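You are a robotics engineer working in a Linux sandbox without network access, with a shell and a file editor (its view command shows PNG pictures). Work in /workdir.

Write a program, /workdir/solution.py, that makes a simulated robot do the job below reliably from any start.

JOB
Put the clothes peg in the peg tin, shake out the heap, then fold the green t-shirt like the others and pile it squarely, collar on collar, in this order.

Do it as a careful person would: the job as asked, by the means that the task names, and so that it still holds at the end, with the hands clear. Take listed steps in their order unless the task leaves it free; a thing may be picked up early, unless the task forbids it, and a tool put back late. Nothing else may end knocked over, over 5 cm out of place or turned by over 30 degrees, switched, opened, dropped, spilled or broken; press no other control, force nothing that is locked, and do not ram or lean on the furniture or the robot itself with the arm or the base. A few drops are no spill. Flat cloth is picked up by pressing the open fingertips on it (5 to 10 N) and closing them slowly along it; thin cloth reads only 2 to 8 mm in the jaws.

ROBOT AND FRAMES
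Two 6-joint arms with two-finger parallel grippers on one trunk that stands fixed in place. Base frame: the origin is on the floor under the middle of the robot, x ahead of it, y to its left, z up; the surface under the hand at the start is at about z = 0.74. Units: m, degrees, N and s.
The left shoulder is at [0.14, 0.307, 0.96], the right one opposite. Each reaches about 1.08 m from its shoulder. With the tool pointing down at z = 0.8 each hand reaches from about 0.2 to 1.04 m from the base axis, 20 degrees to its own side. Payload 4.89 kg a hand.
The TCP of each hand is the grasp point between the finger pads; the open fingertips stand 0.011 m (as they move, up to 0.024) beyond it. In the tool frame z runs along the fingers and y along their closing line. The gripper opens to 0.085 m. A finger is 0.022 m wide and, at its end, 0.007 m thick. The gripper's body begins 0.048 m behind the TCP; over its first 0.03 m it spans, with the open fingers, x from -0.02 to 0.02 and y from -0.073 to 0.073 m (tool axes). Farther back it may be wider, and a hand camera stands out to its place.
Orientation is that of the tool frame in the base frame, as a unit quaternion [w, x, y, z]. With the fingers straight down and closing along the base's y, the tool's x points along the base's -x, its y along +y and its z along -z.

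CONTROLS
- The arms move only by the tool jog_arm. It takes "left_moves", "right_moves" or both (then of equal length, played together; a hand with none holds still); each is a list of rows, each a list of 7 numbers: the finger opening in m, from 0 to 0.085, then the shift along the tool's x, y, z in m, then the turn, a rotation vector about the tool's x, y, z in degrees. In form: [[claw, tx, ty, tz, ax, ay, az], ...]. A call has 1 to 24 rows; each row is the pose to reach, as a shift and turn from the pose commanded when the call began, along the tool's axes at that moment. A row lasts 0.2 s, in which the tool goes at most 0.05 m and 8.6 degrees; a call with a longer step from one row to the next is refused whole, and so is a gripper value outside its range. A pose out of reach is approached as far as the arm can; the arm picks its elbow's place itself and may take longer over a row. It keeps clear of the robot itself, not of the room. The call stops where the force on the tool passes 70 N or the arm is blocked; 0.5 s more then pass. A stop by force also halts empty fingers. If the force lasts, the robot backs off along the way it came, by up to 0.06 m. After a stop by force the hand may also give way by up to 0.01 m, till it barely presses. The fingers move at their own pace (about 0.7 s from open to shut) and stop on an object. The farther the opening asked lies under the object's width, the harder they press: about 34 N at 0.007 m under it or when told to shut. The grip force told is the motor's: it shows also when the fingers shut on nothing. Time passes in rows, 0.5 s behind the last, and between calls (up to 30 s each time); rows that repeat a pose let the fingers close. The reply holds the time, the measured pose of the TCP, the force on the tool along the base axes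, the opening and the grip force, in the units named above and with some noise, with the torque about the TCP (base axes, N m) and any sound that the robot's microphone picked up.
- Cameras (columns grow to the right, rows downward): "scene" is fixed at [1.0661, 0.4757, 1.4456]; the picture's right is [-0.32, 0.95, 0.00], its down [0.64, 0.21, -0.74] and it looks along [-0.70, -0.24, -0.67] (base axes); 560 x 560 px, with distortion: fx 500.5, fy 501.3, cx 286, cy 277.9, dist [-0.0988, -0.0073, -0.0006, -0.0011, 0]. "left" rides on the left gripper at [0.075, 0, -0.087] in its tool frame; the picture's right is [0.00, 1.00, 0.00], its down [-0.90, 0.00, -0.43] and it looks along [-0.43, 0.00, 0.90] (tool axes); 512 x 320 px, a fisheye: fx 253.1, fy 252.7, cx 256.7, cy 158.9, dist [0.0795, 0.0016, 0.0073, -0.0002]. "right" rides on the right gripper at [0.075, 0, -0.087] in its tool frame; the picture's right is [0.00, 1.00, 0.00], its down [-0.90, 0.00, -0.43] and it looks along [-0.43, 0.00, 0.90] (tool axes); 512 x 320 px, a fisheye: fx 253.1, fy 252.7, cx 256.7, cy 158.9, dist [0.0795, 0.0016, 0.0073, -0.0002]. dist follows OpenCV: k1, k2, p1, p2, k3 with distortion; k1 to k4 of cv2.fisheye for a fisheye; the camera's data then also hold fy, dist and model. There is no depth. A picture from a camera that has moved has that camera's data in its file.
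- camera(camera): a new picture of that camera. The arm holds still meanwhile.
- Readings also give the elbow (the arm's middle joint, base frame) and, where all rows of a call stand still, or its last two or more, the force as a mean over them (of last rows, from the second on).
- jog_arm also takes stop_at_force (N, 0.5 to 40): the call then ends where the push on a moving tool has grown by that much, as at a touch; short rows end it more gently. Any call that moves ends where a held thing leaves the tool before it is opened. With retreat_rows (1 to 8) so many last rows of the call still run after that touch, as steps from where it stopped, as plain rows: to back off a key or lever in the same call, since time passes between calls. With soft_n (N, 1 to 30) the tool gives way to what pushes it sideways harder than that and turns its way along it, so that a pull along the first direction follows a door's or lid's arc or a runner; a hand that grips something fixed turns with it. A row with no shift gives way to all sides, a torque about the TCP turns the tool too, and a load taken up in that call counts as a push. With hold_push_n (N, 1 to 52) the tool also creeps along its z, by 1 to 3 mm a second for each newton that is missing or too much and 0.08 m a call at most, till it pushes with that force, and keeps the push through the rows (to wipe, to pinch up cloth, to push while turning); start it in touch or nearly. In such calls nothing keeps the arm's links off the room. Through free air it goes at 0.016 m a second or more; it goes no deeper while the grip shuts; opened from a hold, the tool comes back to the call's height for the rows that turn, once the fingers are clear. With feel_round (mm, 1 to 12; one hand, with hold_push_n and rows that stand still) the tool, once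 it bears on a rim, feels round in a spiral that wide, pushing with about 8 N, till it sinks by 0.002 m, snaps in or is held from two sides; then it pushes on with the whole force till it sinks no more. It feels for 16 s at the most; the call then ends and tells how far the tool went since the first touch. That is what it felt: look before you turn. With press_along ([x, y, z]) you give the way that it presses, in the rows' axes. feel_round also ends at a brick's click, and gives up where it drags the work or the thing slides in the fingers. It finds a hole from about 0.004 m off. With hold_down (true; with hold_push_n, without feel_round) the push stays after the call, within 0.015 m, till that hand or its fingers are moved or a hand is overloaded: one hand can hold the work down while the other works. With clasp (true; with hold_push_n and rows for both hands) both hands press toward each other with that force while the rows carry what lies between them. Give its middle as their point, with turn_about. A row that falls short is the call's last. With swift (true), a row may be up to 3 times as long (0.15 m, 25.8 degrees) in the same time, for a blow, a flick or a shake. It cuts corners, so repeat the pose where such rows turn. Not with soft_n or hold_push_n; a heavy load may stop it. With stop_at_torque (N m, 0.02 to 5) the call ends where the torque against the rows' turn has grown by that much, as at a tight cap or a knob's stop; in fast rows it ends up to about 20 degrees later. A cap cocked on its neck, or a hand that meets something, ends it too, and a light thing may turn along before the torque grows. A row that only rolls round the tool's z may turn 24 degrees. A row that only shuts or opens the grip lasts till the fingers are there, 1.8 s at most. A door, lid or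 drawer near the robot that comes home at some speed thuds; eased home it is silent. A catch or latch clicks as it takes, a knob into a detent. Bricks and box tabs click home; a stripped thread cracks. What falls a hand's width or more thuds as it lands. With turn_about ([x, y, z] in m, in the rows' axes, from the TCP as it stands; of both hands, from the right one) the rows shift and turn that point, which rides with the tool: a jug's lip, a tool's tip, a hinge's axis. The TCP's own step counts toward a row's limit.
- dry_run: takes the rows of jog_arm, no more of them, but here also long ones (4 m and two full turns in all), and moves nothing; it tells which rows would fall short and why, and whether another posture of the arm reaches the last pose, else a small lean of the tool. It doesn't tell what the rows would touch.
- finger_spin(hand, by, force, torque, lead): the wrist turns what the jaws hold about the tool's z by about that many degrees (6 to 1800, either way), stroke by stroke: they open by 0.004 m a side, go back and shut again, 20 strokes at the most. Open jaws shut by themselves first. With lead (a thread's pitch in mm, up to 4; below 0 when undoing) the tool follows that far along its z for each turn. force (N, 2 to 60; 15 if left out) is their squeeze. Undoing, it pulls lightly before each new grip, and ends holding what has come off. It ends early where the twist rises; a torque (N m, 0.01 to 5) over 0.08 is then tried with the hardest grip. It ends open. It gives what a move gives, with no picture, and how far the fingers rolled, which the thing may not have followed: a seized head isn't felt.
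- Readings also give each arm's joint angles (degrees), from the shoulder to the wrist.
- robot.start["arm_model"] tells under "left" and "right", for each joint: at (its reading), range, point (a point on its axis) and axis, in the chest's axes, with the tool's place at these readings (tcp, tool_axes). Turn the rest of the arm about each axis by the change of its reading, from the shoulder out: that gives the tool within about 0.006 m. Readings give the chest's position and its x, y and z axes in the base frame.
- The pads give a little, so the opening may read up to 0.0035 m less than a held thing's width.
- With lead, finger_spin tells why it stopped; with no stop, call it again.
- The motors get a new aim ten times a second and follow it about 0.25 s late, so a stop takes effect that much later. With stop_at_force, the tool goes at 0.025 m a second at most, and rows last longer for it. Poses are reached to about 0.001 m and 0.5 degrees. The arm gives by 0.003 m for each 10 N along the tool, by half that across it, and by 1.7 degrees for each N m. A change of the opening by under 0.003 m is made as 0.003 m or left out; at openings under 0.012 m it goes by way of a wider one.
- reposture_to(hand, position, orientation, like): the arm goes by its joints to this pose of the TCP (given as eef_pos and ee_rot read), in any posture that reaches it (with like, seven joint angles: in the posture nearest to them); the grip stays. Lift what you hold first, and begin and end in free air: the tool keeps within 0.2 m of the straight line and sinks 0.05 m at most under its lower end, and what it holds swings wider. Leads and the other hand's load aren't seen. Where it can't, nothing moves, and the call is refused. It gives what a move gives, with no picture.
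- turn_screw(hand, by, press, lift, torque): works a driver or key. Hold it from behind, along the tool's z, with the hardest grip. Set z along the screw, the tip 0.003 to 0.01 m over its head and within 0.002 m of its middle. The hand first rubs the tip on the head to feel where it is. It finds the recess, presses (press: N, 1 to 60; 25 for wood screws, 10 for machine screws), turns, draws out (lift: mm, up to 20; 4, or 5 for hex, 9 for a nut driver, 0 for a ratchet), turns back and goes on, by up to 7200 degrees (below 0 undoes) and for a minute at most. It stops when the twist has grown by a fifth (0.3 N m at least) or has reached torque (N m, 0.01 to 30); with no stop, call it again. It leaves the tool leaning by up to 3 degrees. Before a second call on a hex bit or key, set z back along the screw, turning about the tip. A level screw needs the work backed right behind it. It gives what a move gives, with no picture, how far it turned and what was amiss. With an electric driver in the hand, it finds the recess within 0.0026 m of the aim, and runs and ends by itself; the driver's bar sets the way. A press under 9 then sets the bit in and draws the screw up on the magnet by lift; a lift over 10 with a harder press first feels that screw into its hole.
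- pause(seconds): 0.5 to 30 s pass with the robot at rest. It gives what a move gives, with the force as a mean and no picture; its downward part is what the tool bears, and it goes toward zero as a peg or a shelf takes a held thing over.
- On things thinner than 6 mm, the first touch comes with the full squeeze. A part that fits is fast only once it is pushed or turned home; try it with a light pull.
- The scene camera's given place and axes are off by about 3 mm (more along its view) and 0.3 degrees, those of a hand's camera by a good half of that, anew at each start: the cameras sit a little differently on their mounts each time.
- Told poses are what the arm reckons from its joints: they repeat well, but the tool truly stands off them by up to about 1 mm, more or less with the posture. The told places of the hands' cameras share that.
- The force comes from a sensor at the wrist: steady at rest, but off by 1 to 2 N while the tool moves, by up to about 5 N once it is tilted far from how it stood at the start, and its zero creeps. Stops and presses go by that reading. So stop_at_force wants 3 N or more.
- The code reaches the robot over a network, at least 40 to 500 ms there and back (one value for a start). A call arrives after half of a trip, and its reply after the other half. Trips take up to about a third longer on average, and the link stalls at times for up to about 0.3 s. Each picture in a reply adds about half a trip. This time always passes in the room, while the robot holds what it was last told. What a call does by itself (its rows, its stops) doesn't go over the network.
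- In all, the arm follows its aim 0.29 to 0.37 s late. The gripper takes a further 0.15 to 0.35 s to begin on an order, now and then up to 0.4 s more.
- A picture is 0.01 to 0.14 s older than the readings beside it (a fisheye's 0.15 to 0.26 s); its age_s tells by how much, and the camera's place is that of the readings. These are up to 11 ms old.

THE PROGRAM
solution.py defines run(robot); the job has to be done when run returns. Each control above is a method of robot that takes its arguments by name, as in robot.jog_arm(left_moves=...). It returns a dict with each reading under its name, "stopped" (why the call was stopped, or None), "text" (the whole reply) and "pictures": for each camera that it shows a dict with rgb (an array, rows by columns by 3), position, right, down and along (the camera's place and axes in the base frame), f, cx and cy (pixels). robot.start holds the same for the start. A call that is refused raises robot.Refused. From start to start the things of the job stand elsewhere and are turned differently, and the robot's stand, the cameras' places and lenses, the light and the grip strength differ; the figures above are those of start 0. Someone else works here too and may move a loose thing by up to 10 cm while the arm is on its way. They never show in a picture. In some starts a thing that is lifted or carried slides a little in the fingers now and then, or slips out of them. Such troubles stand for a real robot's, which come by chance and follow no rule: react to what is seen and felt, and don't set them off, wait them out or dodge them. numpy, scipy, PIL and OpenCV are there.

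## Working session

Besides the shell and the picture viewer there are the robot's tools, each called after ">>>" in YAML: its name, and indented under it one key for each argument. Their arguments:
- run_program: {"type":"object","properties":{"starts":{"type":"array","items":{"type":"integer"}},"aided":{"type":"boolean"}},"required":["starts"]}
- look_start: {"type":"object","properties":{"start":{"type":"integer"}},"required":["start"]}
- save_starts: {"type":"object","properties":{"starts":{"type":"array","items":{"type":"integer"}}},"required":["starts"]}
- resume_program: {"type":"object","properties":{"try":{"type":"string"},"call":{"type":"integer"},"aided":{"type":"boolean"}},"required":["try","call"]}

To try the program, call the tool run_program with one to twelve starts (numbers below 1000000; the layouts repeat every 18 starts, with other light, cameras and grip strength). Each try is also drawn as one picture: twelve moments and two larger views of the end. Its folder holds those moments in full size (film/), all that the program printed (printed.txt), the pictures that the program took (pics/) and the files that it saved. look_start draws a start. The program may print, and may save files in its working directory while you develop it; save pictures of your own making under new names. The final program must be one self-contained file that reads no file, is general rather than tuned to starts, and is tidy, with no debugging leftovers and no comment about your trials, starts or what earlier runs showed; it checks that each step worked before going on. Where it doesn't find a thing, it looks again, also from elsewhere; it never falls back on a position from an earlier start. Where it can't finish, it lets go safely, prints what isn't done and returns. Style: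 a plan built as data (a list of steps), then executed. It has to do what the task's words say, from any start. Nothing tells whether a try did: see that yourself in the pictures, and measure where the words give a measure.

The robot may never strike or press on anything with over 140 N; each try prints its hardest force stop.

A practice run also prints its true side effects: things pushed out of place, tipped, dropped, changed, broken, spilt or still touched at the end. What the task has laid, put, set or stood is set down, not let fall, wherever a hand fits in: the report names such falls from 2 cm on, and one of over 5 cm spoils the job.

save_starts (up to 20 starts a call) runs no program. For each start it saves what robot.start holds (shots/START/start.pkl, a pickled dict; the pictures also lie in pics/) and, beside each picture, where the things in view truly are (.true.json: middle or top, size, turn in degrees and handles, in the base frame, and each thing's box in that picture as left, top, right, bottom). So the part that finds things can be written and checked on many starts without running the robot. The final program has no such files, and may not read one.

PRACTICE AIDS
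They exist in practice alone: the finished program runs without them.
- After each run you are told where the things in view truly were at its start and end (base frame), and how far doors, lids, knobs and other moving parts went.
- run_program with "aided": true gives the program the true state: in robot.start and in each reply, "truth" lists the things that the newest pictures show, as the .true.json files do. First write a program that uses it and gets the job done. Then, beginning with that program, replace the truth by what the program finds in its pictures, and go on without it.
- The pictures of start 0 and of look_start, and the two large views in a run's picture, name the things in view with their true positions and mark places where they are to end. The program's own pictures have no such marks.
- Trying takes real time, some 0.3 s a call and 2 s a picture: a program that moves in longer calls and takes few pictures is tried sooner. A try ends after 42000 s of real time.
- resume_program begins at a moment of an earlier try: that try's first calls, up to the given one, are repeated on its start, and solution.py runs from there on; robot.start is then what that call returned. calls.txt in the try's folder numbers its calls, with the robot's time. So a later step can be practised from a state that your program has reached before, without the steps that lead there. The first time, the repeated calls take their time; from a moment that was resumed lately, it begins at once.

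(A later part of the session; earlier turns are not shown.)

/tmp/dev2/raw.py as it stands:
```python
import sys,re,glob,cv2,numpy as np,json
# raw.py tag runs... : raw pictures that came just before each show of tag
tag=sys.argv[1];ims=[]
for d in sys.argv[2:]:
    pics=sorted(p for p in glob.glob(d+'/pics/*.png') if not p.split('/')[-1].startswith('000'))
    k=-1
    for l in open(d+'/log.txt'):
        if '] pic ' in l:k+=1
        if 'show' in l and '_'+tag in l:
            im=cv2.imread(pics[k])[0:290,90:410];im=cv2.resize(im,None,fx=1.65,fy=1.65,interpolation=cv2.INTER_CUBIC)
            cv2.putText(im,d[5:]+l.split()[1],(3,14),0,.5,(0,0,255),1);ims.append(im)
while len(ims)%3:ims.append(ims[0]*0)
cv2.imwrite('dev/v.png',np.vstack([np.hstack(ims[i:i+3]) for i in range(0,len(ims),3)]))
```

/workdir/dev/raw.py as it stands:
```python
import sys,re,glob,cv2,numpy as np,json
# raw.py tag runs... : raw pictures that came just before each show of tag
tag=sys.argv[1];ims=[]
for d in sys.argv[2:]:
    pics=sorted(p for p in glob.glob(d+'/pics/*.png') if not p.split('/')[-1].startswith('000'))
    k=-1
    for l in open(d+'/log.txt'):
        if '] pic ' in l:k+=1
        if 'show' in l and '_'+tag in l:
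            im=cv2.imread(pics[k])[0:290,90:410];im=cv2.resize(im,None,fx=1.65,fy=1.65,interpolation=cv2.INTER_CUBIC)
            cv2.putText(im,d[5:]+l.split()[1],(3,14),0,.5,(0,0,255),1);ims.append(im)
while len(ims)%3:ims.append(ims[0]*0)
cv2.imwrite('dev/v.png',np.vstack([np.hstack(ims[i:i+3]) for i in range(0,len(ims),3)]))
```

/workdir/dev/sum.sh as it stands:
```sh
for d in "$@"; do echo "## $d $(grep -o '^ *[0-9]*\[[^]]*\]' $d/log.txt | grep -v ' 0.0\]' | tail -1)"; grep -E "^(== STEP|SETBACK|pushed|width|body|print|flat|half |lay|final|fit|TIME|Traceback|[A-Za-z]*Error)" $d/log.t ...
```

```bash
cd /workdir; show(){ grep -B$3 -m$4 "$2" runs/022_start$1/log.txt | grep -v " pic " | sed 's/; the commanded.*//' | cut -c1-330; echo ======; }; show 28 "SETBACK a pinch" 7 1; show 19 "SETBACK (harness)" 5 1; show 32 "SETBACK a pinch" 9 1; show 39 "SETBACK" 7 2; grep -h "70 N\|passed" runs/022_start28/log.txt | cut -c1-300;  python3 dev/raw.py final runs/022_start26 runs/022_start28 runs/022_start32 runs/022_start41
```

```text
 52[1364| 97.7] 9 sw l:[ 0.434 -0.06   0.768] F[0 0 0] g50.4 
 53[1381| 98.5] 10 ho l:[ 0.433 -0.06   0.767] F[-1  1  0] g50.4 left hand out of reach, approached as far as the arm can: row 1 (row 1: the arm would meet the robot's body; short by 0.0 m and 0.0 degrees)
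 54[1397| 99.4] 9 ho l:[ 0.434 -0.06   0.767] F[0 1 0] g50.4 left hand out of reach, approached as far as the arm can: row 1 (row 1: the arm would meet the robot's body; short by 0.001 m and 0.0 degrees)
 55[1417|100.4] 8 ho l:[ 0.433 -0.06   0.764] F[ 0  0 -1] g50.4 left hand out of reach, approached as far as the arm can: row 2 (row 2: the arm would meet the robot's body; short by 0.0 m and 0.0 degrees)
 56[1439|101.5] 6 ho l:[ 0.434 -0.061  0.765] F[ 0  0 -1] g50.4 left hand out of reach, approached as far as the arm can: row 2 (row 2: the arm would meet the robot's body; short by 0.0 m and 0.0 degrees)
 57[1470|102.9] 4 ho l:[ 0.433 -0.06   0.768] F[ 0  0 -1] g0.0 
 58[1503|104.4] 4  l:[ 0.433 -0.06   0.769] F[ 0  0 -1] g0.0 
SETBACK a pinch caught no cloth
======
lay lead True
174[8874|452.2] 10 sw l:[ 0.312 -0.326  0.925] F[-1  0  0] g50.4 r:[ 0.366 -0.584  0.926] F[0 0 0] g50.0 left hand out of reach, approached as far as the arm can: row 7 (row 7: the arm would meet the other arm; short by 0.006 m and 0.0 degrees)
175[8875|453.2] 3 sw l:[ 0.312 -0.325  0.925] F[0 0 0] g50.4 r:[ 0.365 -0.584  0.914] F[0 0 0] g50.0 left hand out of reach, approached as far as the arm can: row 1 (row 1: the arm would meet the other arm; short by 0.04 m and 1.0 degrees) | right hand out of reach, approached as far as the arm can: row 1 (row 1: the arm would m
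176[8876|454.3] 2 sw l:[ 0.313 -0.326  0.915] F[-1  0  0] g50.4 r:[ 0.365 -0.584  0.904] F[0 0 0] g50.0 left hand out of reach, approached as far as the arm can: row 1 (row 1: the arm would meet the other arm; short by 0.071 m and 0.0 degrees) | right hand out of reach, approached as far as the arm can: row 1 (row 1: the arm wou
177[8877|455.3] 1 sw l:[ 0.313 -0.326  0.913] F[0 0 0] g50.4 r:[ 0.365 -0.584  0.893] F[0 0 0] g50.0 left hand out of reach, approached as far as the arm can: row 1 (row 1: the arm would meet the other arm; short by 0.11 m and 0.0 degrees) | right hand out of reach, approached as far as the arm can: row 1 (row 1: the arm would m
SETBACK (harness) a move was cut short: the arm can't get there
======
   show s23_final Pile(Frame([0.47284, -0.56358],279.545),0.35508,0.27045)
final 0.0654 0.0
fit 0.9247 [  2 -11  -1   7] [-2 12] [ 2  1 10  3] [26 10] -1.1788
edges [-0.144 -0.144 -0.145 -0.143 -0.145 -0.144 -0.144 -0.143 -0.145 -0.144 -0.142 -0.145] [0.146 0.139 0.138 0.139 0.14  0.14  0.139 0.14  0.14  0.14  0.141 0.142] [-0.18  -0.18  -0.179 -0.179 -0.179 -0.179 -0.179 -0.178 -0.175 -0.174 -0.175 -0.174]
lay lead True
171[8548|492.9] 10 sw l:[ 0.322 -0.438  0.852] F[0 0 0] g51.3 r:[ 0.363 -0.679  0.835] F[0 0 0] g50.0 left hand out of reach, approached as far as the arm can: row 10 (row 10: the arm would meet the other arm; short by 0.043 m and 0.0 degrees) | right hand out of reach, approached as far as the arm can: row 10 (row 10: the arm w
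172[8576|495.9] 10 ho l:[ 0.326 -0.438  0.842] F[0 0 0] g0.0 r:[ 0.363 -0.679  0.825] F[0 0 0] g2.4 the right upper arm leant on something, up to 37 N | hardest press of base, trunk or arm so far: 37 N
173[8630|497.9] 4  l:[ 0.326 -0.437  0.841] F[0 0 0] g0.0 r:[ 0.364 -0.679  0.826] F[0 0 0] g2.4 the left forearm leant on something, up to 24 N | hardest press of base, trunk or arm so far: 37 N
SETBACK a pinch caught no cloth
======
 34[  56| 49.8] 7 sw l:[0.754 0.603 1.028] F[-1  2  0] g85.3 r:[0.53  0.42  1.024] F[0 0 0] g84.8 right hand out of reach, approached as far as the arm can: row 1 (row 1: the arm would meet the other arm; short by 0.14 m and 24.0 degrees)
 35[  57| 51.9] 6 sw l:[0.756 0.605 1.025] F[-1  2  0] g85.3 r:[0.528 0.428 1.013] F[ 0 -1  1] g84.8 right hand out of reach, approached as far as the arm can: row 1 (row 1: the arm would meet the other arm; short by 0.137 m and 22.0 degrees)
 36[  58| 52.8] 5 sw l:[0.756 0.604 1.026] F[-1  2  0] g85.3 r:[0.527 0.429 1.011] F[ 0 -1  1] g84.8 right hand out of reach, approached as far as the arm can: row 1 (row 1: the arm would meet the other arm; short by 0.146 m and 22.0 degrees)
 37[  59| 53.8] 4 sw l:[0.756 0.604 1.026] F[-1  2  0] g85.3 r:[0.527 0.433 1.003] F[0 0 0] g84.8 right hand out of reach, approached as far as the arm can: row 1 (row 1: the arm would meet the other arm; short by 0.141 m and 18.0 degrees)
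 38[  61| 55.5] 3 sw l:[0.756 0.604 1.026] F[-1  2  0] g85.3 r:[0.527 0.433 1.004] F[0 0 0] g0.0 right hand out of reach, approached as far as the arm can: row 1 (row 1: the arm would meet the other arm; short by 0.149 m and 18.0 degrees)
 39[  62| 56.5] 2 sw l:[0.756 0.604 1.026] F[-1  2  0] g85.3 r:[0.527 0.433 1.004] F[0 0 0] g0.0 right hand out of reach, approached as far as the arm can: row 1 (row 1: the arm would meet the other arm; short by 0.149 m and 18.0 degrees)
 40[  63| 57.4] 1 sw l:[0.756 0.604 1.026] F[-1  2 -1] g85.3 r:[0.527 0.433 1.004] F[0 0 0] g0.0 right hand out of reach, approached as far as the arm can: row 1 (row 1: the arm would meet the other arm; short by 0.149 m and 18.0 degrees)
SETBACK a move was cut short: the arm can't get there
--
   show s09_heap
 46[  72| 65.8] 5 sw l:[0.755 0.604 1.025] F[-2  2  0] g85.3 
 47[  74| 68.8] 11 sw r:[0.543 0.425 0.773] F[0 0 0] g50.4 
 48[  77| 72.1] 10 ho r:[0.546 0.428 0.758] F[-1  1  0] g0.0 
 49[  79| 73.7] 4  r:[0.546 0.428 0.759] F[0 0 0] g0.0 
SETBACK a pinch caught no cloth
======
 62[1593|108.7] 16 sw l:[ 0.458 -0.026  0.966] F[0 4 0] g0.0 r:[ 0.369 -0.089  0.964] F[-2 -5 -2] g5.6 right hand out of reach, approached as far as the arm can: row 1 (row 1: the arm would meet the other arm; short by 0.057 m and 10.0 degrees) | stops so far: 2, the hardest at 70 N | stopped in row
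 63[1614|109.8] 2  l:[ 0.46  -0.024  0.965] F[ 7  5 -1] g0.0 r:[ 0.375 -0.088  0.964] F[-8 -6  0] g5.6 stops so far: 2, the hardest at 70 N
 64[1690|113.5] 15 sw l:[0.692 0.487 1.367] F[0 0 0] g0.0 r:[0.405 0.144 0.829] F[ 0 -1  1] g5.6 stops so far: 2, the hardest at 70 N
 65[1714|114.9] 4 sw l:[0.692 0.487 1.368] F[-1  1  0] g85.1 r:[0.405 0.144 0.829] F[0 0 0] g85.1 stops so far: 2, the hardest at 70 N
 66[1729|116.0] 2 sw r:[0.405 0.144 0.98 ] F[ 0 -1  0] g85.1 stops so far: 2, the hardest at 70 N
 67[1731|118.0] 6 sw l:[0.461 0.364 1.31 ] F[ 0  0 -1] g85.1 r:[ 0.463 -0.075  1.31 ] F[0 0 0] g85.1 stops so far: 2, the hardest at 70 N
 70[1735|120.7] 5 sw l:[0.473 0.602 1.02 ] F[ 0 -1  1] g85.1 stops so far: 2, the hardest at 70 N
 71[1746|123.2] 9 sw r:[0.534 0.144 0.769] F[0 0 2] g50.4 stops so far: 2, the hardest at 70 N
 72[1826|126.4] 10 ho r:[0.534 0.144 0.767] F[-1 -1  7] g8.3 stops so far: 2, the hardest at 70 N
 73[1921|130.9] 14 sw l:[0.473 0.605 1.018] F[ 1 -1  1] g85.1 r:[0.488 0.129 1.625] F[-1 -2 -2] g7.2 stops so far: 2, the hardest at 70 N
 75[2026|135.9] 21 sw l:[0.505 0.264 1.029] F[ 0  0 -1] g85.1 r:[ 0.501 -0.088  0.902] F[0 0 0] g6.7 stops so far: 2, the hardest at 70 N
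 77[2087|138.2] 8 sw l:[0.51  0.238 0.768] F[0 0 0] g50.4 stops so far: 2, the hardest at 70 N
 78[2177|141.5] 10 ho l:[0.511 0.238 0.761] F[-1  1  8] g8.3 stops so far: 2, the hardest at 70 N
 79[2207|142.5] 2 sw l:[0.512 0.2   0.897] F[ 0  0 -1] g6.7 stops so far: 2, the hardest at 70 N
 80[2242|144.0] 4 sw l:[0.5   0.262 1.161] F[ 0  0 -2] g6.7 r:[ 0.5   -0.037  1.061] F[0 0 0] g6.7 stops so far: 2, the hardest at 70 N
 81[2301|147.1] 12 sw l:[0.485 0.148 1.633] F[-2  1 -1] g6.4 r:[ 0.473 -0.317  1.019] F[ 0 -1  0] g84.8 stops so far: 2, the hardest at 70 N
 83[2386|151.6] 19 sw l:[0.499 0.374 1.145] F[ 0  1 -1] g6.1 r:[0.505 0.023 1.03 ] F[0 0 1] g84.8 stops so far: 2, the hardest at 70 N
 85[2430|154.2] 9 sw r:[ 0.46  -0.019  0.769] F[ 0 -1  1] g50.4 stops so far: 2, the hardest at 70 N
 86[2490|157.5] 10 ho r:[ 0.461 -0.019  0.76 ] F[ 0 -1  5] g6.1 stops so far: 2, the hardest at 70 N
 87[2513|158.5] 2 sw r:[0.451 0.019 0.898] F[ 0 -1  0] g5.6 stops so far: 2, the hardest at 70 N
 88[2625|164.1] 24 sw l:[0.789 0.386 1.302] F[-1  0  0] g6.1 r:[ 0.786 -0.103  1.298] F[-1 -1  1] g4.5 stops so far: 2, the hardest at 70 N
 89[2718|168.3] 17  l:[0.345 0.334 0.858] F[ 0  0 -1] g6.1 r:[ 0.341 -0.049  0.862] F[0 0 0] g4.5 stops so far: 2, the hardest at 70 N
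 90[2804|171.5] 12 sw l:[0.704 0.194 1.179] F[ 0  0 -1] g84.8 r:[ 0.34  -0.097  0.871] F[ 0 -1  0] g4.5 stops so far: 2, the hardest at 70 N
 92[2864|173.8] 7 sw l:[0.603 0.289 0.769] F[0 1 0] g49.6 stops so far: 2, the hardest at 70 N
 93[2945|177.0] 10 ho l:[0.604 0.289 0.759] F[-1  1 10] g4.8 stops so far: 2, the hardest at 70 N
 94[2982|178.5] 4 sw l:[0.564 0.28  0.897] F[ 0  0 -1] g4.5 stops so far: 2, the hardest at 70 N
 95[3060|181.9] 9 sw l:[0.498 0.313 1.48 ] F[0 0 0] g4.5 r:[ 0.494 -0.032  1.478] F[ 0 -2  0] g4.5 stops so far: 2, the hardest at 70 N
 96[3189|187.3] 21 st l:[0.498 0.422 1.48 ] F[ 0 -2 -1] g4.5 r:[ 0.495 -0.138  1.48 ] F[0 1 0] g4.5 stops so far: 2, the hardest at 70 N | stopped in row 13 (right hand): the force on the tool changed by as much as was asked; the commanded pose now lies on the row's line, as far along as the tool go
 97[3283|191.7] 19 sw l:[0.786 0.405 1.386] F[-1  0  0] g4.5 r:[ 0.783 -0.126  1.383] F[-2 -1  0] g4.0 stops so far: 2, the hardest at 70 N
 98[3391|197.0] 19  l:[0.345 0.334 0.858] F[-1  0 -1] g4.5 r:[ 0.341 -0.043  0.86 ] F[-1 -1  0] g4.0 stops so far: 2, the hardest at 70 N
 99[3470|201.0] 12 sw l:[0.34  0.383 0.871] F[-1  1  0] g4.5 r:[0.608 0.094 1.181] F[0 0 0] g85.1 stops so far: 2, the hardest at 70 N
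101[3537|204.0] 11 sw r:[0.745 0.032 0.768] F[ 0 -1  1] g50.4 stops so far: 2, the hardest at 70 N
102[3643|207.6] 10 ho r:[0.745 0.033 0.759] F[-2 -1  8] g4.5 stops so far: 2, the hardest at 70 N
103[3682|209.2] 4 sw r:[0.709 0.053 0.897] F[0 0 1] g4.5 stops so far: 2, the hardest at 70 N
104[3772|212.7] 9 sw l:[0.499 0.316 1.48 ] F[-1  0 -1] g4.5 r:[ 0.492 -0.032  1.478] F[-1 -1  0] g4.5 stops so far: 2, the hardest at 70 N
105[3945|220.9] 21 st l:[0.497 0.498 1.479] F[-1 -2 -1] g4.5 r:[ 0.495 -0.212  1.48 ] F[ 0  1 -1] g4.5 stops so far: 2, the hardest at 70 N | stopped in row 20 (right hand): the force on the tool changed by as much as was asked; the commanded pose now lies on the row's line, as far along as the tool
106[4048|226.2] 19 sw l:[0.79  0.483 1.32 ] F[-1 -1 -1] g4.5 r:[ 0.787 -0.198  1.321] F[-1 -1 -1] g4.5 stops so far: 2, the hardest at 70 N
107[4198|231.5] 19  l:[0.34  0.334 0.862] F[0 1 0] g4.5 r:[ 0.342 -0.045  0.859] F[0 0 0] g4.5 stops so far: 2, the hardest at 70 N
108[4287|234.8] 12 sw l:[0.703 0.193 1.179] F[0 0 0] g85.1 r:[ 0.341 -0.096  0.871] F[ 0 -1  1] g4.5 stops so far: 2, the hardest at 70 N
110[4322|237.6] 6 sw r:[ 0.34  -0.097  1.001] F[-1  0  1] g85.1 stops so far: 2, the hardest at 70 N
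111[4339|240.9] 9 sw l:[0.762 0.361 0.768] F[ 0  0 -1] g50.4 r:[ 0.788 -0.054  0.77 ] F[0 0 1] g50.4 stops so far: 2, the hardest at 70 N
112[4392|243.8] 10 ho l:[0.762 0.36  0.759] F[-1  0  7] g6.4 r:[ 0.789 -0.054  0.76 ] F[-2  0  7] g6.4 stops so far: 2, the hardest at 70 N
113[4439|245.8] 2 sw l:[0.764 0.321 0.897] F[-1  0 -2] g5.6 r:[ 0.786 -0.015  0.896] F[0 0 1] g4.8 stops so far: 2, the hardest at 70 N
114[4526|249.1] 9 sw l:[0.499 0.311 1.48 ] F[-1  0 -1] g5.6 r:[ 0.493 -0.029  1.48 ] F[-1 -1  1] g4.8 stops so far: 2, the hardest at 70 N
115[4604|252.5] 21 st l:[0.498 0.372 1.48 ] F[-1 -2 -1] g5.1 r:[ 0.494 -0.089  1.48 ] F[-1  1  0] g4.8 stops so far: 2, the hardest at 70 N | stopped in row 8 (left hand): the force on the tool changed by as much as was asked; the commanded pose now lies on the row's line, as far along as the tool g
116[4715|257.2] 16 sw l:[0.472 0.35  1.48 ] F[0 0 0] g5.1 r:[ 0.469 -0.086  1.48 ] F[0 0 0] g4.8 stops so far: 2, the hardest at 70 N
117[4808|260.9] 14 sw l:[0.446 0.36  0.831] F[-1 -1  0] g5.1 r:[ 0.446 -0.09   0.831] F[0 2 1] g4.8 stops so far: 2, the hardest at 70 N
118[4879|263.2] 8  l:[0.323 0.362 0.77 ] F[ 1 -2  0] g6.1 r:[ 0.317 -0.093  0.772] F[0 2 2] g4.8 stops so far: 2, the hardest at 70 N
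119[4947|266.2] 11  l:[0.316 0.361 0.9  ] F[0 0 0] g34.7 r:[ 0.316 -0.094  0.9  ] F[ 0 -1  0] g34.7 stops so far: 2, the hardest at 70 N
120[4949|268.5] 7 sw l:[0.542 0.363 1.31 ] F[ 0 -1  0] g85.1 r:[ 0.542 -0.078  1.31 ] F[-1  1  1] g85.1 stops so far: 2, the hardest at 70 N
123[4965|271.4] 9 sw l:[0.324 0.362 0.767] F[ 1  0 -1] g49.6 r:[ 0.316 -0.068  0.769] F[0 0 1] g50.4 stops so far: 2, the hardest at 70 N
124[5057|274.8] 10 ho l:[0.322 0.361 0.762] F[1 0 3] g4.8 r:[ 0.316 -0.068  0.764] F[0 0 3] g3.5 stops so far: 2, the hardest at 70 N
125[5117|276.7] 2 sw l:[0.318 0.32  0.9  ] F[ 0  0 -1] g4.8 r:[ 0.317 -0.028  0.9  ] F[ 1 -1  1] g3.5 stops so far: 2, the hardest at 70 N
126[5214|280.0] 9 sw l:[0.494 0.316 1.48 ] F[-1  0 -1] g4.8 r:[ 0.49  -0.031  1.479] F[ 0 -1  0] g3.5 stops so far: 2, the hardest at 70 N
127[5299|283.3] 8 st l:[0.496 0.371 1.482] F[-1 -2 -1] g4.8 r:[ 0.492 -0.087  1.48 ] F[-1  2  0] g3.5 stops so far: 2, the hardest at 70 N | stopped in row 7 (right hand): the force on the tool changed by as much as was asked; the commanded pose now lies on the row's line, as far along as the tool g
128[5414|287.9] 15 sw l:[0.496 0.348 1.48 ] F[-1  0 -1] g4.5 r:[ 0.492 -0.087  1.48 ] F[-1 -1  0] g3.5 stops so far: 2, the hardest at 70 N
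129[5527|292.0] 17 sw l:[0.845 0.36  0.833] F[-1 -2  0] g4.5 r:[ 0.846 -0.09   0.833] F[-1  1  2] g3.5 stops so far: 2, the hardest at 70 N
130[5600|294.2] 8  l:[0.976 0.359 0.77 ] F[-1 -1  1] g4.5 r:[ 0.971 -0.093  0.768] F[-1  1  1] g3.5 stops so far: 2, the hardest at 70 N
131[5660|297.3] 11  l:[0.974 0.358 0.9  ] F[0 0 0] g35.2 r:[ 0.969 -0.093  0.9  ] F[-1 -1  0] g35.5 stops so far: 2, the hardest at 70 N
132[5663|299.6] 8 sw l:[0.542 0.367 1.31 ] F[ 0  0 -1] g85.1 r:[ 0.54  -0.075  1.309] F[0 0 1] g85.1 stops so far: 2, the hardest at 70 N
135[5674|302.5] 10 sw l:[0.972 0.345 0.769] F[0 1 0] g50.4 r:[ 0.988 -0.083  0.767] F[-1 -2  2] g50.4 stops so far: 2, the hardest at 70 N
136[5768|305.9] 10 ho l:[0.973 0.344 0.759] F[-1 -1  6] g6.4 r:[ 0.992 -0.082  0.761] F[0 0 4] g4.5 stops so far: 2, the hardest at 70 N
137[5805|307.1] 2 sw l:[0.972 0.305 0.897] F[0 0 0] g6.4 r:[ 0.983 -0.044  0.898] F[-2 -1  2] g4.5 stops so far: 2, the hardest at 70 N
138[5905|310.8] 11 sw l:[0.496 0.318 1.478] F[-1  0 -1] g6.4 r:[ 0.491 -0.031  1.478] F[ 0 -1  1] g4.5 stops so far: 2, the hardest at 70 N
139[5972|313.7] 8 st l:[0.496 0.363 1.48 ] F[ 0 -1 -1] g6.4 r:[ 0.493 -0.079  1.479] F[0 2 0] g4.5 stops so far: 2, the hardest at 70 N | stopped in row 6 (right hand): the force on the tool changed by as much as was asked; the commanded pose now lies on the row's line, as far along as the tool got
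140[6062|318.4] 16 sw l:[0.496 0.34  1.48 ] F[ 0  0 -1] g6.1 r:[ 0.492 -0.077  1.48 ] F[ 0 -1  1] g4.5 stops so far: 2, the hardest at 70 N
141[6146|322.6] 17 sw l:[0.841 0.351 0.831] F[ 0 -1  0] g6.1 r:[ 0.846 -0.082  0.833] F[0 1 2] g4.5 stops so far: 2, the hardest at 70 N
< truncated lines 110-114 >
... l:[0.735 0.373 0.759] F[-3  0  9] g6.1 r:[ 0.687 -0.062  0.759] F[ 0 -1  6] g5.1 stops so far: 2, the hardest at 70 N
149[6481|339.9] 10  l:[0.738 0.372 1.197] F[ 0  1 -2] g3.5 r:[ 0.689 -0.062  1.199] F[1 0 0] g4.5 stops so far: 2, the hardest at 70 N
150[6679|343.5] 15  l:[ 0.299 -0.049  1.182] F[ 0  1 -1] g3.5 r:[ 0.674 -0.266  1.181] F[0 0 1] g4.5 stops so far: 2, the hardest at 70 N
151[6867|347.3] 15  l:[0.519 0.332 0.775] F[0 0 0] g3.5 r:[0.887 0.112 0.775] F[ 0 -2  1] g4.0 stops so far: 2, the hardest at 70 N
152[6913|350.6] 12  l:[0.518 0.332 0.906] F[ 0  0 -1] g35.5 r:[0.885 0.111 0.904] F[ 0 -1  1] g35.2 stops so far: 2, the hardest at 70 N
153[6914|351.8] 3 sw l:[0.5   0.394 1.161] F[0 1 0] g35.5 stops so far: 2, the hardest at 70 N
154[6917|354.4] 9 sw r:[ 0.483 -0.326  1.179] F[1 0 1] g85.1 stops so far: 2, the hardest at 70 N
156[6919|356.2] 5 sw l:[0.536 0.363 1.309] F[ 1  1 -1] g85.1 r:[ 0.537 -0.076  1.309] F[1 0 0] g85.1 stops so far: 2, the hardest at 70 N
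159[6931|359.2] 10 sw l:[0.571 0.282 0.769] F[0 0 0] g49.9 r:[0.447 0.067 0.77 ] F[0 0 1] g49.9 stops so far: 2, the hardest at 70 N
160[7006|362.5] 10 ho l:[0.572 0.282 0.761] F[-2  1 10] g7.2 r:[0.446 0.067 0.762] F[1 0 4] g4.5 stops so far: 2, the hardest at 70 N
161[7091|366.1] 14  l:[0.66  0.233 1.317] F[-1  0 -2] g6.4 r:[0.535 0.017 1.32 ] F[1 0 0] g4.0 stops so far: 2, the hardest at 70 N
163[7187|369.9] 15  l:[ 0.358 -0.181  1.315] F[ 0 -1 -2] g6.4 r:[ 0.366 -0.435  1.313] F[0 0 1] g4.0 stops so far: 2, the hardest at 70 N
164[7290|374.1] 18  l:[ 0.599 -0.175  1.045] F[ 0 -1  0] g6.4 r:[ 0.606 -0.428  1.046] F[0 0 1] g4.0 stops so far: 2, the hardest at 70 N
165[7380|378.0] 16  l:[ 0.322 -0.178  0.817] F[1 0 1] g6.4 r:[ 0.332 -0.433  0.815] F[1 0 1] g4.0 stops so far: 2, the hardest at 70 N
166[7439|380.8] 11  l:[ 0.323 -0.179  0.946] F[-1  1 -1] g35.5 r:[ 0.329 -0.431  0.947] F[0 0 1] g34.7 stops so far: 2, the hardest at 70 N
167[7441|384.3] 10 sw l:[0.498 0.493 1.11 ] F[0 0 0] g35.5 r:[ 0.448 -0.43   1.066] F[0 0 1] g34.7 stops so far: 2, the hardest at 70 N
168[7443|386.2] 6 sw r:[ 0.486 -0.325  1.18 ] F[1 0 1] g85.1 stops so far: 2, the hardest at 70 N
170[7459|389.3] 11 sw l:[ 0.308 -0.17   0.805] F[-1  0  1] g50.4 r:[ 0.329 -0.43   0.804] F[0 0 3] g49.9 stops so far: 2, the hardest at 70 N
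171[7550|392.6] 10 ho l:[ 0.309 -0.171  0.805] F[0 0 6] g4.8 r:[ 0.328 -0.429  0.804] F[ 0 -2  3] g4.0 stops so far: 2, the hardest at 70 N
172[7661|396.0] 13  l:[ 0.404 -0.16   1.319] F[ 0  0 -2] g4.5 r:[ 0.426 -0.42   1.319] F[0 0 1] g3.5 stops so far: 2, the hardest at 70 N
174[7730|398.6] 5  l:[ 0.361 -0.183  1.317] F[-1  0  0] g4.5 r:[ 0.369 -0.444  1.317] F[ 0 -1  0] g3.5 stops so far: 2, the hardest at 70 N
175[7826|402.5] 16  l:[ 0.601 -0.178  1.047] F[-1  0  0] g4.5 r:[ 0.608 -0.437  1.048] F[0 0 1] g3.5 stops so far: 2, the hardest at 70 N
176[7918|406.3] 16  l:[ 0.322 -0.171  0.817] F[0 0 0] g4.5 r:[ 0.331 -0.433  0.816] F[2 0 1] g3.5 stops so far: 2, the hardest at 70 N
177[7996|409.2] 11  l:[ 0.323 -0.17   0.946] F[-1  0 -1] g35.5 r:[ 0.328 -0.431  0.947] F[ 1 -1  1] g35.5 stops so far: 2, the hardest at 70 N
178[7999|412.7] 10 sw l:[0.499 0.493 1.109] F[-1  0  0] g35.5 r:[ 0.449 -0.432  1.066] F[0 0 1] g35.5 stops so far: 2, the hardest at 70 N
179[8001|414.6] 6 sw r:[ 0.486 -0.326  1.18 ] F[1 0 1] g85.1 stops so far: 2, the hardest at 70 N
181[8044|418.4] 11 sw l:[ 0.312 -0.168  0.805] F[ 0 -1  0] g48.8 r:[ 0.33  -0.432  0.803] F[ 0 -1  4] g49.9 stops so far: 2, the hardest at 70 N
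182[8135|421.6] 10 ho l:[ 0.313 -0.169  0.803] F[ 2 -1  6] g4.8 r:[ 0.33  -0.431  0.805] F[2 0 3] g4.5 stops so far: 2, the hardest at 70 N
183[8246|425.8] 13  l:[ 0.414 -0.163  1.317] F[ 0 -1 -1] g4.0 r:[ 0.425 -0.428  1.32 ] F[-1  0  1] g4.0 stops so far: 2, the hardest at 70 N
185[8293|427.6] 5  l:[ 0.365 -0.189  1.32 ] F[-1  0 -1] g4.0 r:[ 0.371 -0.456  1.32 ] F[1 1 0] g4.0 stops so far: 2, the hardest at 70 N
186[8409|431.9] 18  l:[ 0.604 -0.187  1.049] F[ 0  0 -1] g4.0 r:[ 0.611 -0.451  1.05 ] F[0 0 1] g4.0 stops so far: 2, the hardest at 70 N
187[8526|435.7] 16  l:[ 0.321 -0.167  0.817] F[0 0 0] g4.0 r:[ 0.332 -0.435  0.816] F[1 0 1] g4.0 stops so far: 2, the hardest at 70 N
188[8592|438.7] 11  l:[ 0.323 -0.169  0.946] F[0 0 0] g34.7 r:[ 0.328 -0.432  0.946] F[ 0 -1  1] g35.2 stops so far: 2, the hardest at 70 N
189[8596|442.4] 10 sw l:[0.497 0.493 1.112] F[ 0  0 -1] g34.7 r:[ 0.448 -0.433  1.065] F[1 0 1] g35.2 stops so far: 2, the hardest at 70 N
190[8597|444.2] 6 sw r:[ 0.485 -0.326  1.181] F[1 0 1] g85.1 stops so far: 2, the hardest at 70 N
192[8600|446.2] 2  l:[0.496 0.494 1.112] F[ 0  0 -1] g34.7 r:[ 0.486 -0.325  1.181] F[1 0 1] g85.1 stops so far: 2, the hardest at 70 N
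193[8601|447.7] 4 sw l:[0.496 0.494 1.112] F[ 0  0 -1] g85.1 r:[ 0.486 -0.325  1.181] F[1 0 1] g85.1 stops so far: 2, the hardest at 70 N
194[8603|449.6] 6 sw l:[0.461 0.363 1.31 ] F[ 0  0 -1] g85.1 r:[ 0.46  -0.077  1.309] F[0 0 1] g85.1 stops so far: 2, the hardest at 70 N
197[8606|451.6] 5 sw l:[0.474 0.605 1.018] F[ 1 -1  0] g85.1 stops so far: 2, the hardest at 70 N
198[8618|453.8] 8 sw r:[ 0.438 -0.287  0.805] F[ 0 -1  2] g49.9 stops so far: 2, the hardest at 70 N
199[8728|457.1] 10 ho r:[ 0.439 -0.288  0.801] F[ 1 -1  4] g5.1 stops so far: 2, the hardest at 70 N
200[8817|460.8] 15 sw l:[0.474 0.604 1.019] F[ 1 -1  0] g85.1 r:[0.487 0.129 1.626] F[ 0 -2  0] g3.2 stops so far: 2, the hardest at 70 N
202[8913|465.6] 20 sw l:[0.506 0.263 1.03 ] F[ 0  0 -1] g85.1 r:[ 0.502 -0.085  0.986] F[ 0 -1  1] g3.2 stops so far: 2, the hardest at 70 N
204[8965|467.9] 8 sw l:[0.505 0.29  0.769] F[0 0 0] g49.9 stops so far: 2, the hardest at 70 N
205[9038|471.2] 10 ho l:[0.506 0.29  0.76 ] F[1 2 8] g6.4 stops so far: 2, the hardest at 70 N
206[9082|473.1] 2 sw l:[0.502 0.25  0.897] F[ 0  0 -1] g6.1 stops so far: 2, the hardest at 70 N
207[9114|474.4] 3 sw l:[0.501 0.265 1.161] F[ 0  1 -2] g6.1 r:[ 0.5   -0.037  1.06 ] F[ 1 -1  0] g3.2 stops so far: 2, the hardest at 70 N
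208[9195|478.1] 12 sw l:[0.487 0.148 1.633] F[-2  0 -1] g5.6 r:[ 0.474 -0.316  1.019] F[ 1 -1  1] g85.1 stops so far: 2, the hardest at 70 N
210[9320|483.4] 19 sw l:[0.5   0.374 1.216] F[-1  0 -2] g5.1 r:[0.505 0.023 1.03 ] F[1 0 1] g85.1 stops so far: 2, the hardest at 70 N
212[9359|485.4] 6 sw r:[ 0.428 -0.017  0.769] F[0 0 1] g50.4 stops so far: 2, the hardest at 70 N
213[9413|488.1] 10 ho r:[ 0.427 -0.017  0.762] F[ 1 -1  2] g4.0 stops so far: 2, the hardest at 70 N
214[9440|489.3] 3 sw r:[0.456 0.01  0.901] F[ 0 -1  0] g4.0 stops so far: 2, the hardest at 70 N
215[9552|495.3] 24 sw l:[0.791 0.42  1.3  ] F[-1  0 -2] g5.1 r:[ 0.787 -0.138  1.299] F[ 0 -2  0] g4.0 stops so far: 2, the hardest at 70 N
216[9619|499.6] 18  l:[0.34  0.334 0.86 ] F[-1  1 -1] g5.1 r:[ 0.339 -0.046  0.861] F[ 0 -1  1] g4.0 stops so far: 2, the hardest at 70 N
217[9666|502.8] 12 sw l:[0.704 0.195 1.18 ] F[ 0  0 -1] g85.1 r:[ 0.341 -0.097  0.871] F[ 0 -1  1] g4.0 stops so far: 2, the hardest at 70 N
219[9703|504.9] 7 sw l:[0.782 0.257 0.769] F[ 0  0 -1] g49.6 stops so far: 2, the hardest at 70 N
220[9800|508.8] 10 ho l:[0.782 0.257 0.759] F[-1  1  6] g4.0 stops so far: 2, the hardest at 70 N
221[9842|510.2] 4 sw l:[0.747 0.239 0.896] F[-1  0 -2] g4.0 stops so far: 2, the hardest at 70 N
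222[9924|513.2] 9 sw l:[0.498 0.313 1.482] F[ 0  0 -1] g4.0 r:[ 0.493 -0.033  1.478] F[ 0 -1  1] g4.0 stops so far: 2, the hardest at 70 N
223[10087|521.2] 21 st l:[0.498 0.488 1.48 ] F[ 0 -2 -2] g4.0 r:[ 0.495 -0.203  1.48 ] F[1 1 0] g4.0 stops so far: 2, the hardest at 70 N | stopped in row 19 (left hand): the force on the tool changed by as much as was asked; the commanded pose now lies on the row's line, as far along as the tool go
224[10184|526.3] 18 sw l:[0.789 0.473 1.322] F[ 0  0 -1] g4.0 r:[ 0.787 -0.188  1.322] F[ 0 -1  1] g4.0 stops so far: 2, the hardest at 70 N
225[10298|531.5] 18  l:[0.342 0.335 0.86 ] F[0 0 0] g4.0 r:[ 0.339 -0.047  0.862] F[ 0 -1  1] g4.0 stops so far: 2, the hardest at 70 N
226[10368|534.6] 12 sw l:[0.341 0.383 0.87 ] F[ 0 -1 -1] g4.0 r:[0.61  0.092 1.181] F[ 1 -1  2] g85.1 stops so far: 2, the hardest at 70 N
228[10403|536.6] 6 sw l:[0.34  0.384 1.   ] F[-1  0 -1] g85.1 stops so far: 2, the hardest at 70 N
229[10416|539.8] 12 sw l:[0.787 0.353 0.767] F[ 0  0 -1] g50.4 r:[ 0.792 -0.066  0.769] F[ 0 -1  1] g50.4 stops so far: 2, the hardest at 70 N
230[10475|543.1] 10 ho l:[0.788 0.353 0.759] F[-1  0  9] g5.6 r:[ 0.791 -0.067  0.761] F[0 0 3] g11.2 stops so far: 2, the hardest at 70 N
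231[10512|545.0] 2 sw l:[0.788 0.314 0.896] F[-1  0 -1] g4.5 r:[ 0.792 -0.027  0.899] F[ 0 -1  1] g3.2 stops so far: 2, the hardest at 70 N
232[10561|547.5] 9 sw l:[0.497 0.313 1.479] F[ 0  1 -2] g4.5 r:[ 0.49  -0.03   1.476] F[ 0 -1  0] g3.2 stops so far: 2, the hardest at 70 N
233[10609|550.7] 21 st l:[0.496 0.366 1.481] F[-1 -2 -1] g4.5 r:[ 0.491 -0.084  1.479] F[0 0 0] g3.2 stops so far: 2, the hardest at 70 N | stopped in row 7 (left hand): the force on the tool changed by as much as was asked; the commanded pose now lies on the row's line, as far along as the tool got
234[10671|554.6] 16 sw l:[0.474 0.344 1.481] F[ 0  0 -1] g4.5 r:[ 0.47  -0.081  1.48 ] F[ 0 -1  1] g3.2 stops so far: 2, the hardest at 70 N
235[10740|558.3] 14 sw l:[0.445 0.353 0.831] F[ 0 -2 -1] g4.5 r:[ 0.445 -0.086  0.831] F[0 1 1] g2.9 stops so far: 2, the hardest at 70 N
236[10782|560.4] 7  l:[0.323 0.357 0.77 ] F[ 1 -2 -1] g4.5 r:[ 0.317 -0.089  0.771] F[1 0 1] g2.9 stops so far: 2, the hardest at 70 N
237[10823|563.4] 11  l:[0.316 0.355 0.901] F[ 0  0 -1] g35.2 r:[ 0.316 -0.087  0.901] F[-1 -1  1] g34.7 stops so far: 2, the hardest at 70 N
238[10825|565.7] 7 sw l:[0.541 0.364 1.31 ] F[ 0 -1 -2] g85.1 r:[ 0.542 -0.077  1.31 ] F[0 0 1] g84.8 stops so far: 2, the hardest at 70 N
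241[10834|569.1] 8 sw l:[0.566 0.363 0.768] F[-1  0  0] g49.9 r:[ 0.591 -0.066  0.768] F[ 0 -1  0] g49.9 stops so far: 2, the hardest at 70 N
242[10889|572.4] 10 ho l:[0.566 0.362 0.759] F[-2  0 10] g6.4 r:[ 0.591 -0.066  0.76 ] F[ 0 -1  6] g3.5 stops so far: 2, the hardest at 70 N
243[10940|575.0] 10  l:[0.567 0.364 1.197] F[ 0  1 -1] g4.8 r:[ 0.591 -0.063  1.199] F[0 0 0] g3.5 stops so far: 2, the hardest at 70 N
244[10956|576.0] 1 st l:[0.565 0.364 1.201] F[-1  0 -1] g4.8 r:[ 0.591 -0.065  1.201] F[0 0 0] g3.5 stops so far: 2, the hardest at 70 N
245[11025|580.0] 16  l:[1.024 0.035 1.166] F[-2  0  0] g4.5 r:[ 0.719 -0.243  1.18 ] F[0 0 0] g3.5 stops so far: 2, the hardest at 70 N
246[11118|584.7] 16  l:[0.77  0.36  0.775] F[ 0 -1  0] g4.5 r:[0.442 0.089 0.779] F[ 1 -1  1] g3.5 stops so far: 2, the hardest at 70 N
247[11155|588.2] 10  l:[0.769 0.36  0.906] F[ 0 -1 -1] g35.5 r:[0.443 0.087 0.905] F[ 0 -1  1] g34.7 stops so far: 2, the hardest at 70 N
248[11156|589.9] 5 sw l:[0.499 0.394 1.159] F[ 0  0 -1] g35.5 stops so far: 2, the hardest at 70 N
249[11158|592.1] 7 sw r:[ 0.485 -0.326  1.18 ] F[0 0 1] g84.8 stops so far: 2, the hardest at 70 N
251[11161|594.7] 5 sw l:[0.585 0.364 1.31 ] F[ 0  0 -1] g85.1 r:[ 0.584 -0.077  1.31 ] F[0 0 0] g84.8 stops so far: 2, the hardest at 70 N
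254[11164|596.0] 2  l:[0.586 0.364 1.31 ] F[ 0  0 -1] g85.1 r:[ 0.584 -0.077  1.31 ] F[1 0 0] g84.8 stops so far: 2, the hardest at 70 N
255[11166|597.5] 4 sw l:[0.586 0.364 1.31 ] F[ 1  0 -1] g85.1 r:[ 0.584 -0.078  1.31 ] F[0 0 0] g84.8 stops so far: 2, the hardest at 70 N
256[11167|598.7] 3 sw l:[0.46  0.362 1.31 ] F[ 0  0 -1] g85.1 r:[ 0.461 -0.077  1.311] F[0 0 1] g84.8 stops so far: 2, the hardest at 70 N
259[11171|600.6] 5 sw l:[0.475 0.604 1.018] F[ 1 -2  0] g85.1 stops so far: 2, the hardest at 70 N
260[11178|603.1] 9 sw r:[0.625 0.077 0.769] F[0 0 1] g50.4 stops so far: 2, the hardest at 70 N
261[11244|606.7] 10 ho r:[0.625 0.077 0.761] F[1 0 7] g5.1 stops so far: 2, the hardest at 70 N
262[11316|610.3] 14 sw l:[0.475 0.604 1.019] F[ 1 -2  1] g85.1 r:[0.487 0.132 1.625] F[ 0 -2  0] g4.0 stops so far: 2, the hardest at 70 N
264[11415|615.0] 20 sw l:[0.507 0.263 1.031] F[ 0  0 -2] g85.1 r:[ 0.502 -0.084  0.93 ] F[ 0 -1  0] g4.0 stops so far: 2, the hardest at 70 N
266[11481|617.7] 9 sw l:[0.565 0.223 0.769] F[0 0 0] g49.9 stops so far: 2, the hardest at 70 N
267[11553|620.4] 10 ho l:[0.566 0.221 0.76 ] F[ 1 -1  6] g7.7 stops so far: 2, the hardest at 70 N
268[11584|621.5] 2 sw l:[0.549 0.188 0.896] F[ 1  0 -1] g7.2 stops so far: 2, the hardest at 70 N
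269[11621|622.9] 4 sw l:[0.501 0.263 1.162] F[-1 -1 -2] g7.2 r:[ 0.5   -0.036  1.061] F[ 0 -1  0] g4.0 stops so far: 2, the hardest at 70 N
270[11683|626.0] 12 sw l:[0.485 0.147 1.633] F[-1  0 -1] g7.2 r:[ 0.474 -0.317  1.019] F[ 1 -1  1] g85.1 stops so far: 2, the hardest at 70 N
272[11779|630.5] 19 sw l:[0.5   0.373 1.17 ] F[ 0  0 -2] g6.7 r:[0.506 0.023 1.03 ] F[0 0 1] g85.1 stops so far: 2, the hardest at 70 N
274[11827|632.9] 8 sw r:[0.525 0.009 0.769] F[0 0 1] g49.9 stops so far: 2, the hardest at 70 N
275[11880|635.6] 10 ho r:[0.525 0.009 0.76 ] F[0 0 3] g4.5 stops so far: 2, the hardest at 70 N
276[11904|636.6] 2 sw r:[0.523 0.049 0.899] F[0 0 2] g4.5 stops so far: 2, the hardest at 70 N
277[12025|643.0] 24 sw l:[0.791 0.398 1.3  ] F[ 0  0 -1] g5.1 r:[ 0.787 -0.114  1.3  ] F[-1 -1  0] g4.0 stops so far: 2, the hardest at 70 N
278[12112|648.0] 17  l:[0.343 0.333 0.86 ] F[1 0 0] g5.1 r:[ 0.342 -0.048  0.86 ] F[0 0 1] g4.0 stops so far: 2, the hardest at 70 N
279[12161|651.3] 12 sw l:[0.702 0.195 1.18 ] F[ 1 -1  0] g84.8 r:[ 0.34  -0.096  0.87 ] F[ 0 -1  2] g4.0 stops so far: 2, the hardest at 70 N
281[12182|654.1] 6 sw r:[ 0.34  -0.096  1.   ] F[ 0 -1  1] g85.1 stops so far: 2, the hardest at 70 N
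282[12188|656.6] 9 sw l:[0.712 0.428 0.768] F[ 0  1 -1] g49.9 r:[0.771 0.012 0.769] F[ 0 -1  1] g50.4 stops so far: 2, the hardest at 70 N
283[12241|659.8] 10 ho l:[0.713 0.428 0.759] F[0 0 9] g4.8 r:[0.772 0.012 0.761] F[-1 -1  6] g4.8 stops so far: 2, the hardest at 70 N
284[12259|660.9] 2 sw l:[0.718 0.389 0.895] F[ 0  0 -2] g3.5 r:[0.765 0.054 0.897] F[0 0 0] g4.8 stops so far: 2, the hardest at 70 N
285[12306|664.2] 9 sw l:[0.494 0.316 1.481] F[-1  0 -2] g3.5 r:[ 0.494 -0.029  1.481] F[ 0 -2  0] g4.8 stops so far: 2, the hardest at 70 N
286[12353|667.6] 21 st l:[0.495 0.375 1.481] F[-1 -3 -1] g3.5 r:[ 0.494 -0.089  1.48 ] F[-1  2  0] g4.8 stops so far: 2, the hardest at 70 N | stopped in row 8 (left hand): the force on the tool changed by as much as was asked; the commanded pose now lies on the row's line, as far along as the tool 
287[12426|672.3] 16 sw l:[0.473 0.35  1.481] F[0 0 0] g3.5 r:[ 0.469 -0.088  1.48 ] F[ 0 -1  0] g4.5 stops so far: 2, the hardest at 70 N
288[12479|675.9] 14 sw l:[0.446 0.36  0.83 ] F[ 0 -2  0] g3.2 r:[ 0.442 -0.093  0.831] F[1 2 2] g4.5 stops so far: 2, the hardest at 70 N
289[12505|677.9] 7  l:[0.323 0.364 0.771] F[ 2 -2  0] g3.2 r:[ 0.317 -0.094  0.771] F[1 2 2] g4.5 stops so far: 2, the hardest at 70 N
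```

View /workdir/dev/v.png

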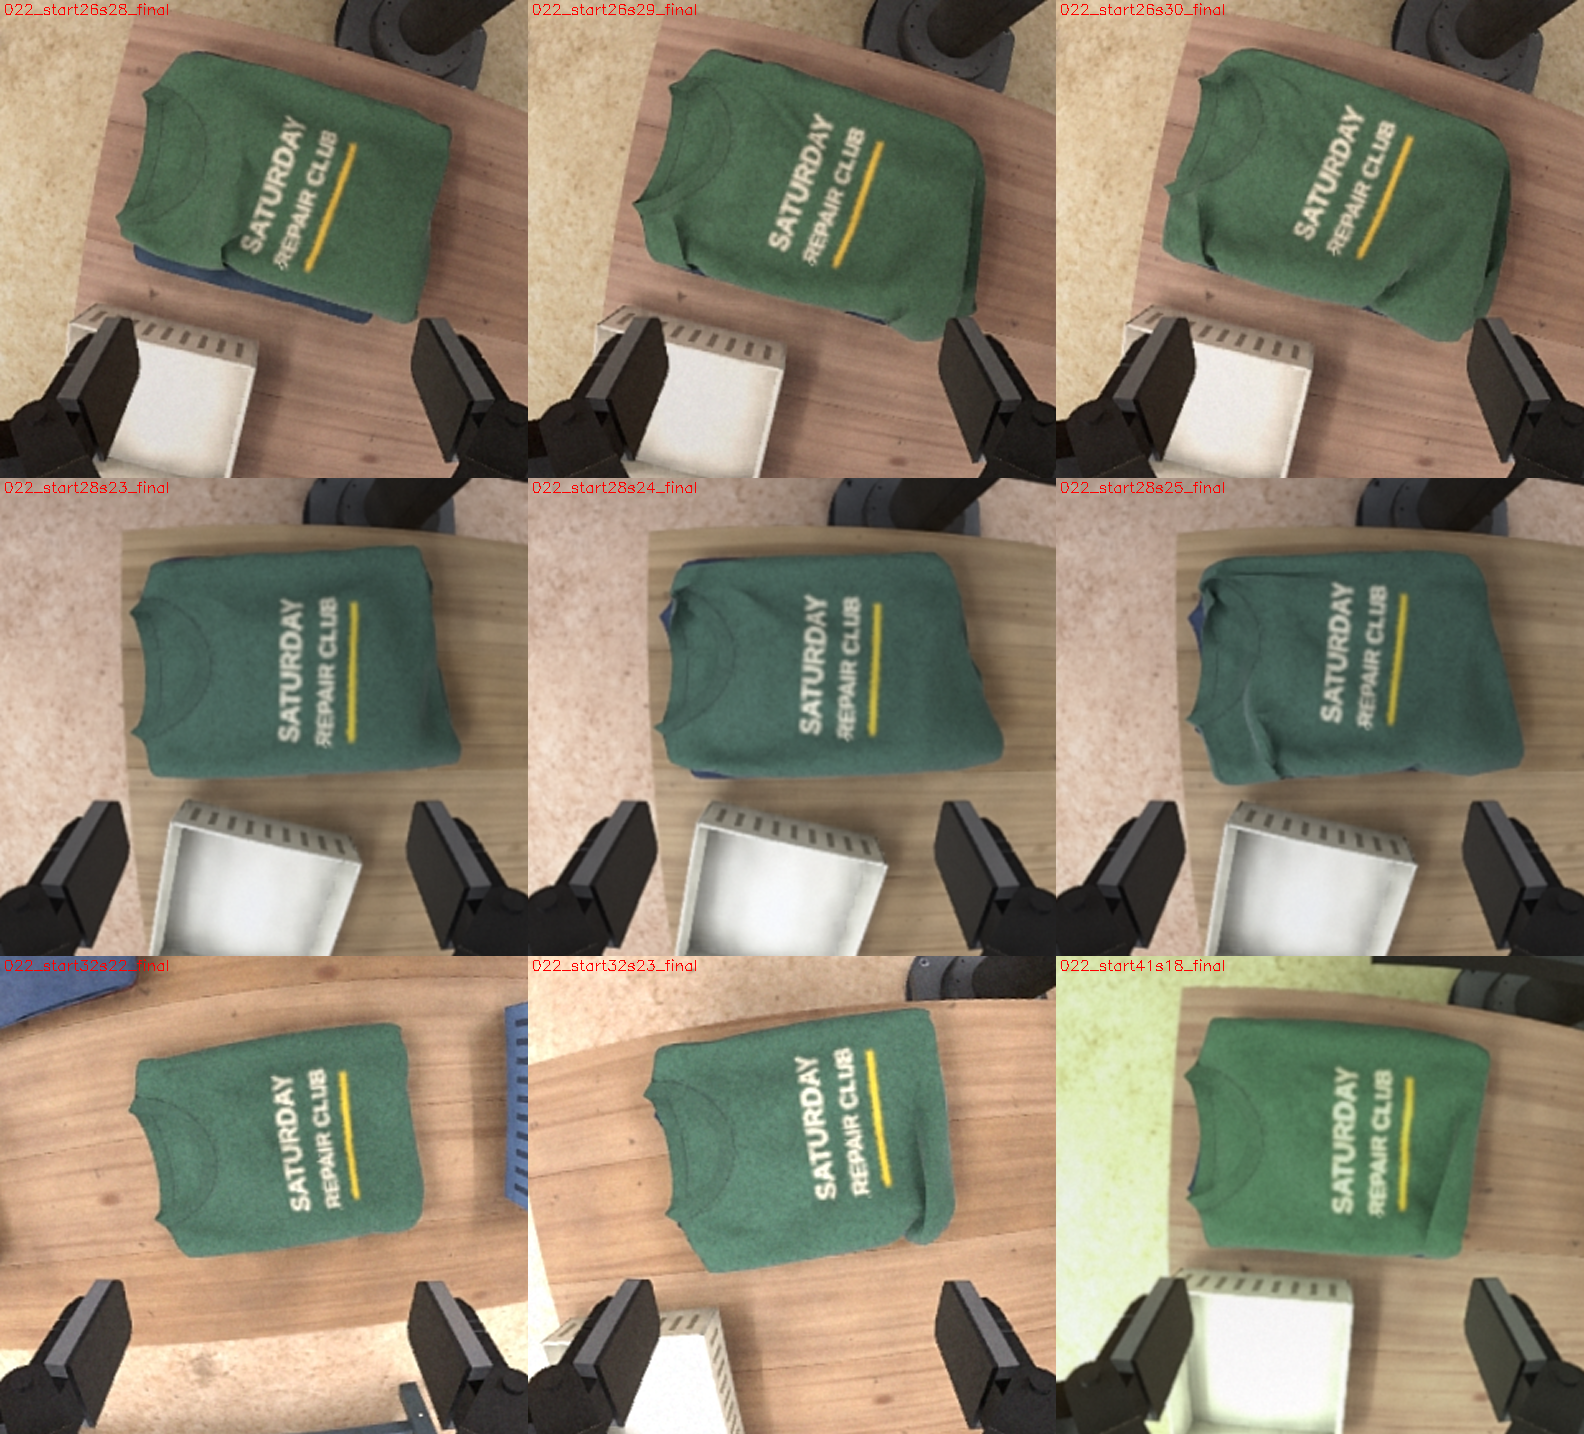

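```bash
cd /workdir; ls runs/022_start28/s*.png | head -14 | xargs -n1 basename | tr '\n' ' '; grep -E "^(hang|extent|hem|trail)" runs/022_start28/log.txt | head -6; cut -f3 runs/022_start39/states.txt | tail -1 | grep -o "'tints':{[^}]*}"; python3 dev/mont.py 3 480 380 runs/022_start39/s08_heap.png runs/022_start39/s09_heap.png runs/022_start39/s10_heap.png runs/022_start28/s08*.png runs/022_start28/s09*.png runs/022_start28/s10*.png
```

```text
s01_things.png s02_pile.png s03_pile.png s04_tin.png s05_peg.png s06_peg.png s07_tin.png s08_heap.png s09_tip.png s10_tip.png s11_trail.png s12_heap.png s13_tip.png s14_tip.png hang 0.37
hang 0.585
extent 0.1613
hem? 0.4912 0.0388
trail left 0.38 [ 0.175 -0.203]
hang 0.38
'tints':{'scene':Tints(0.25278,-0.20260,-0.25083),'left':Tints(0.09456,-0.24129,-0.27052),'right':Tints(0.15608,-0.23505,-0.36053)}
```

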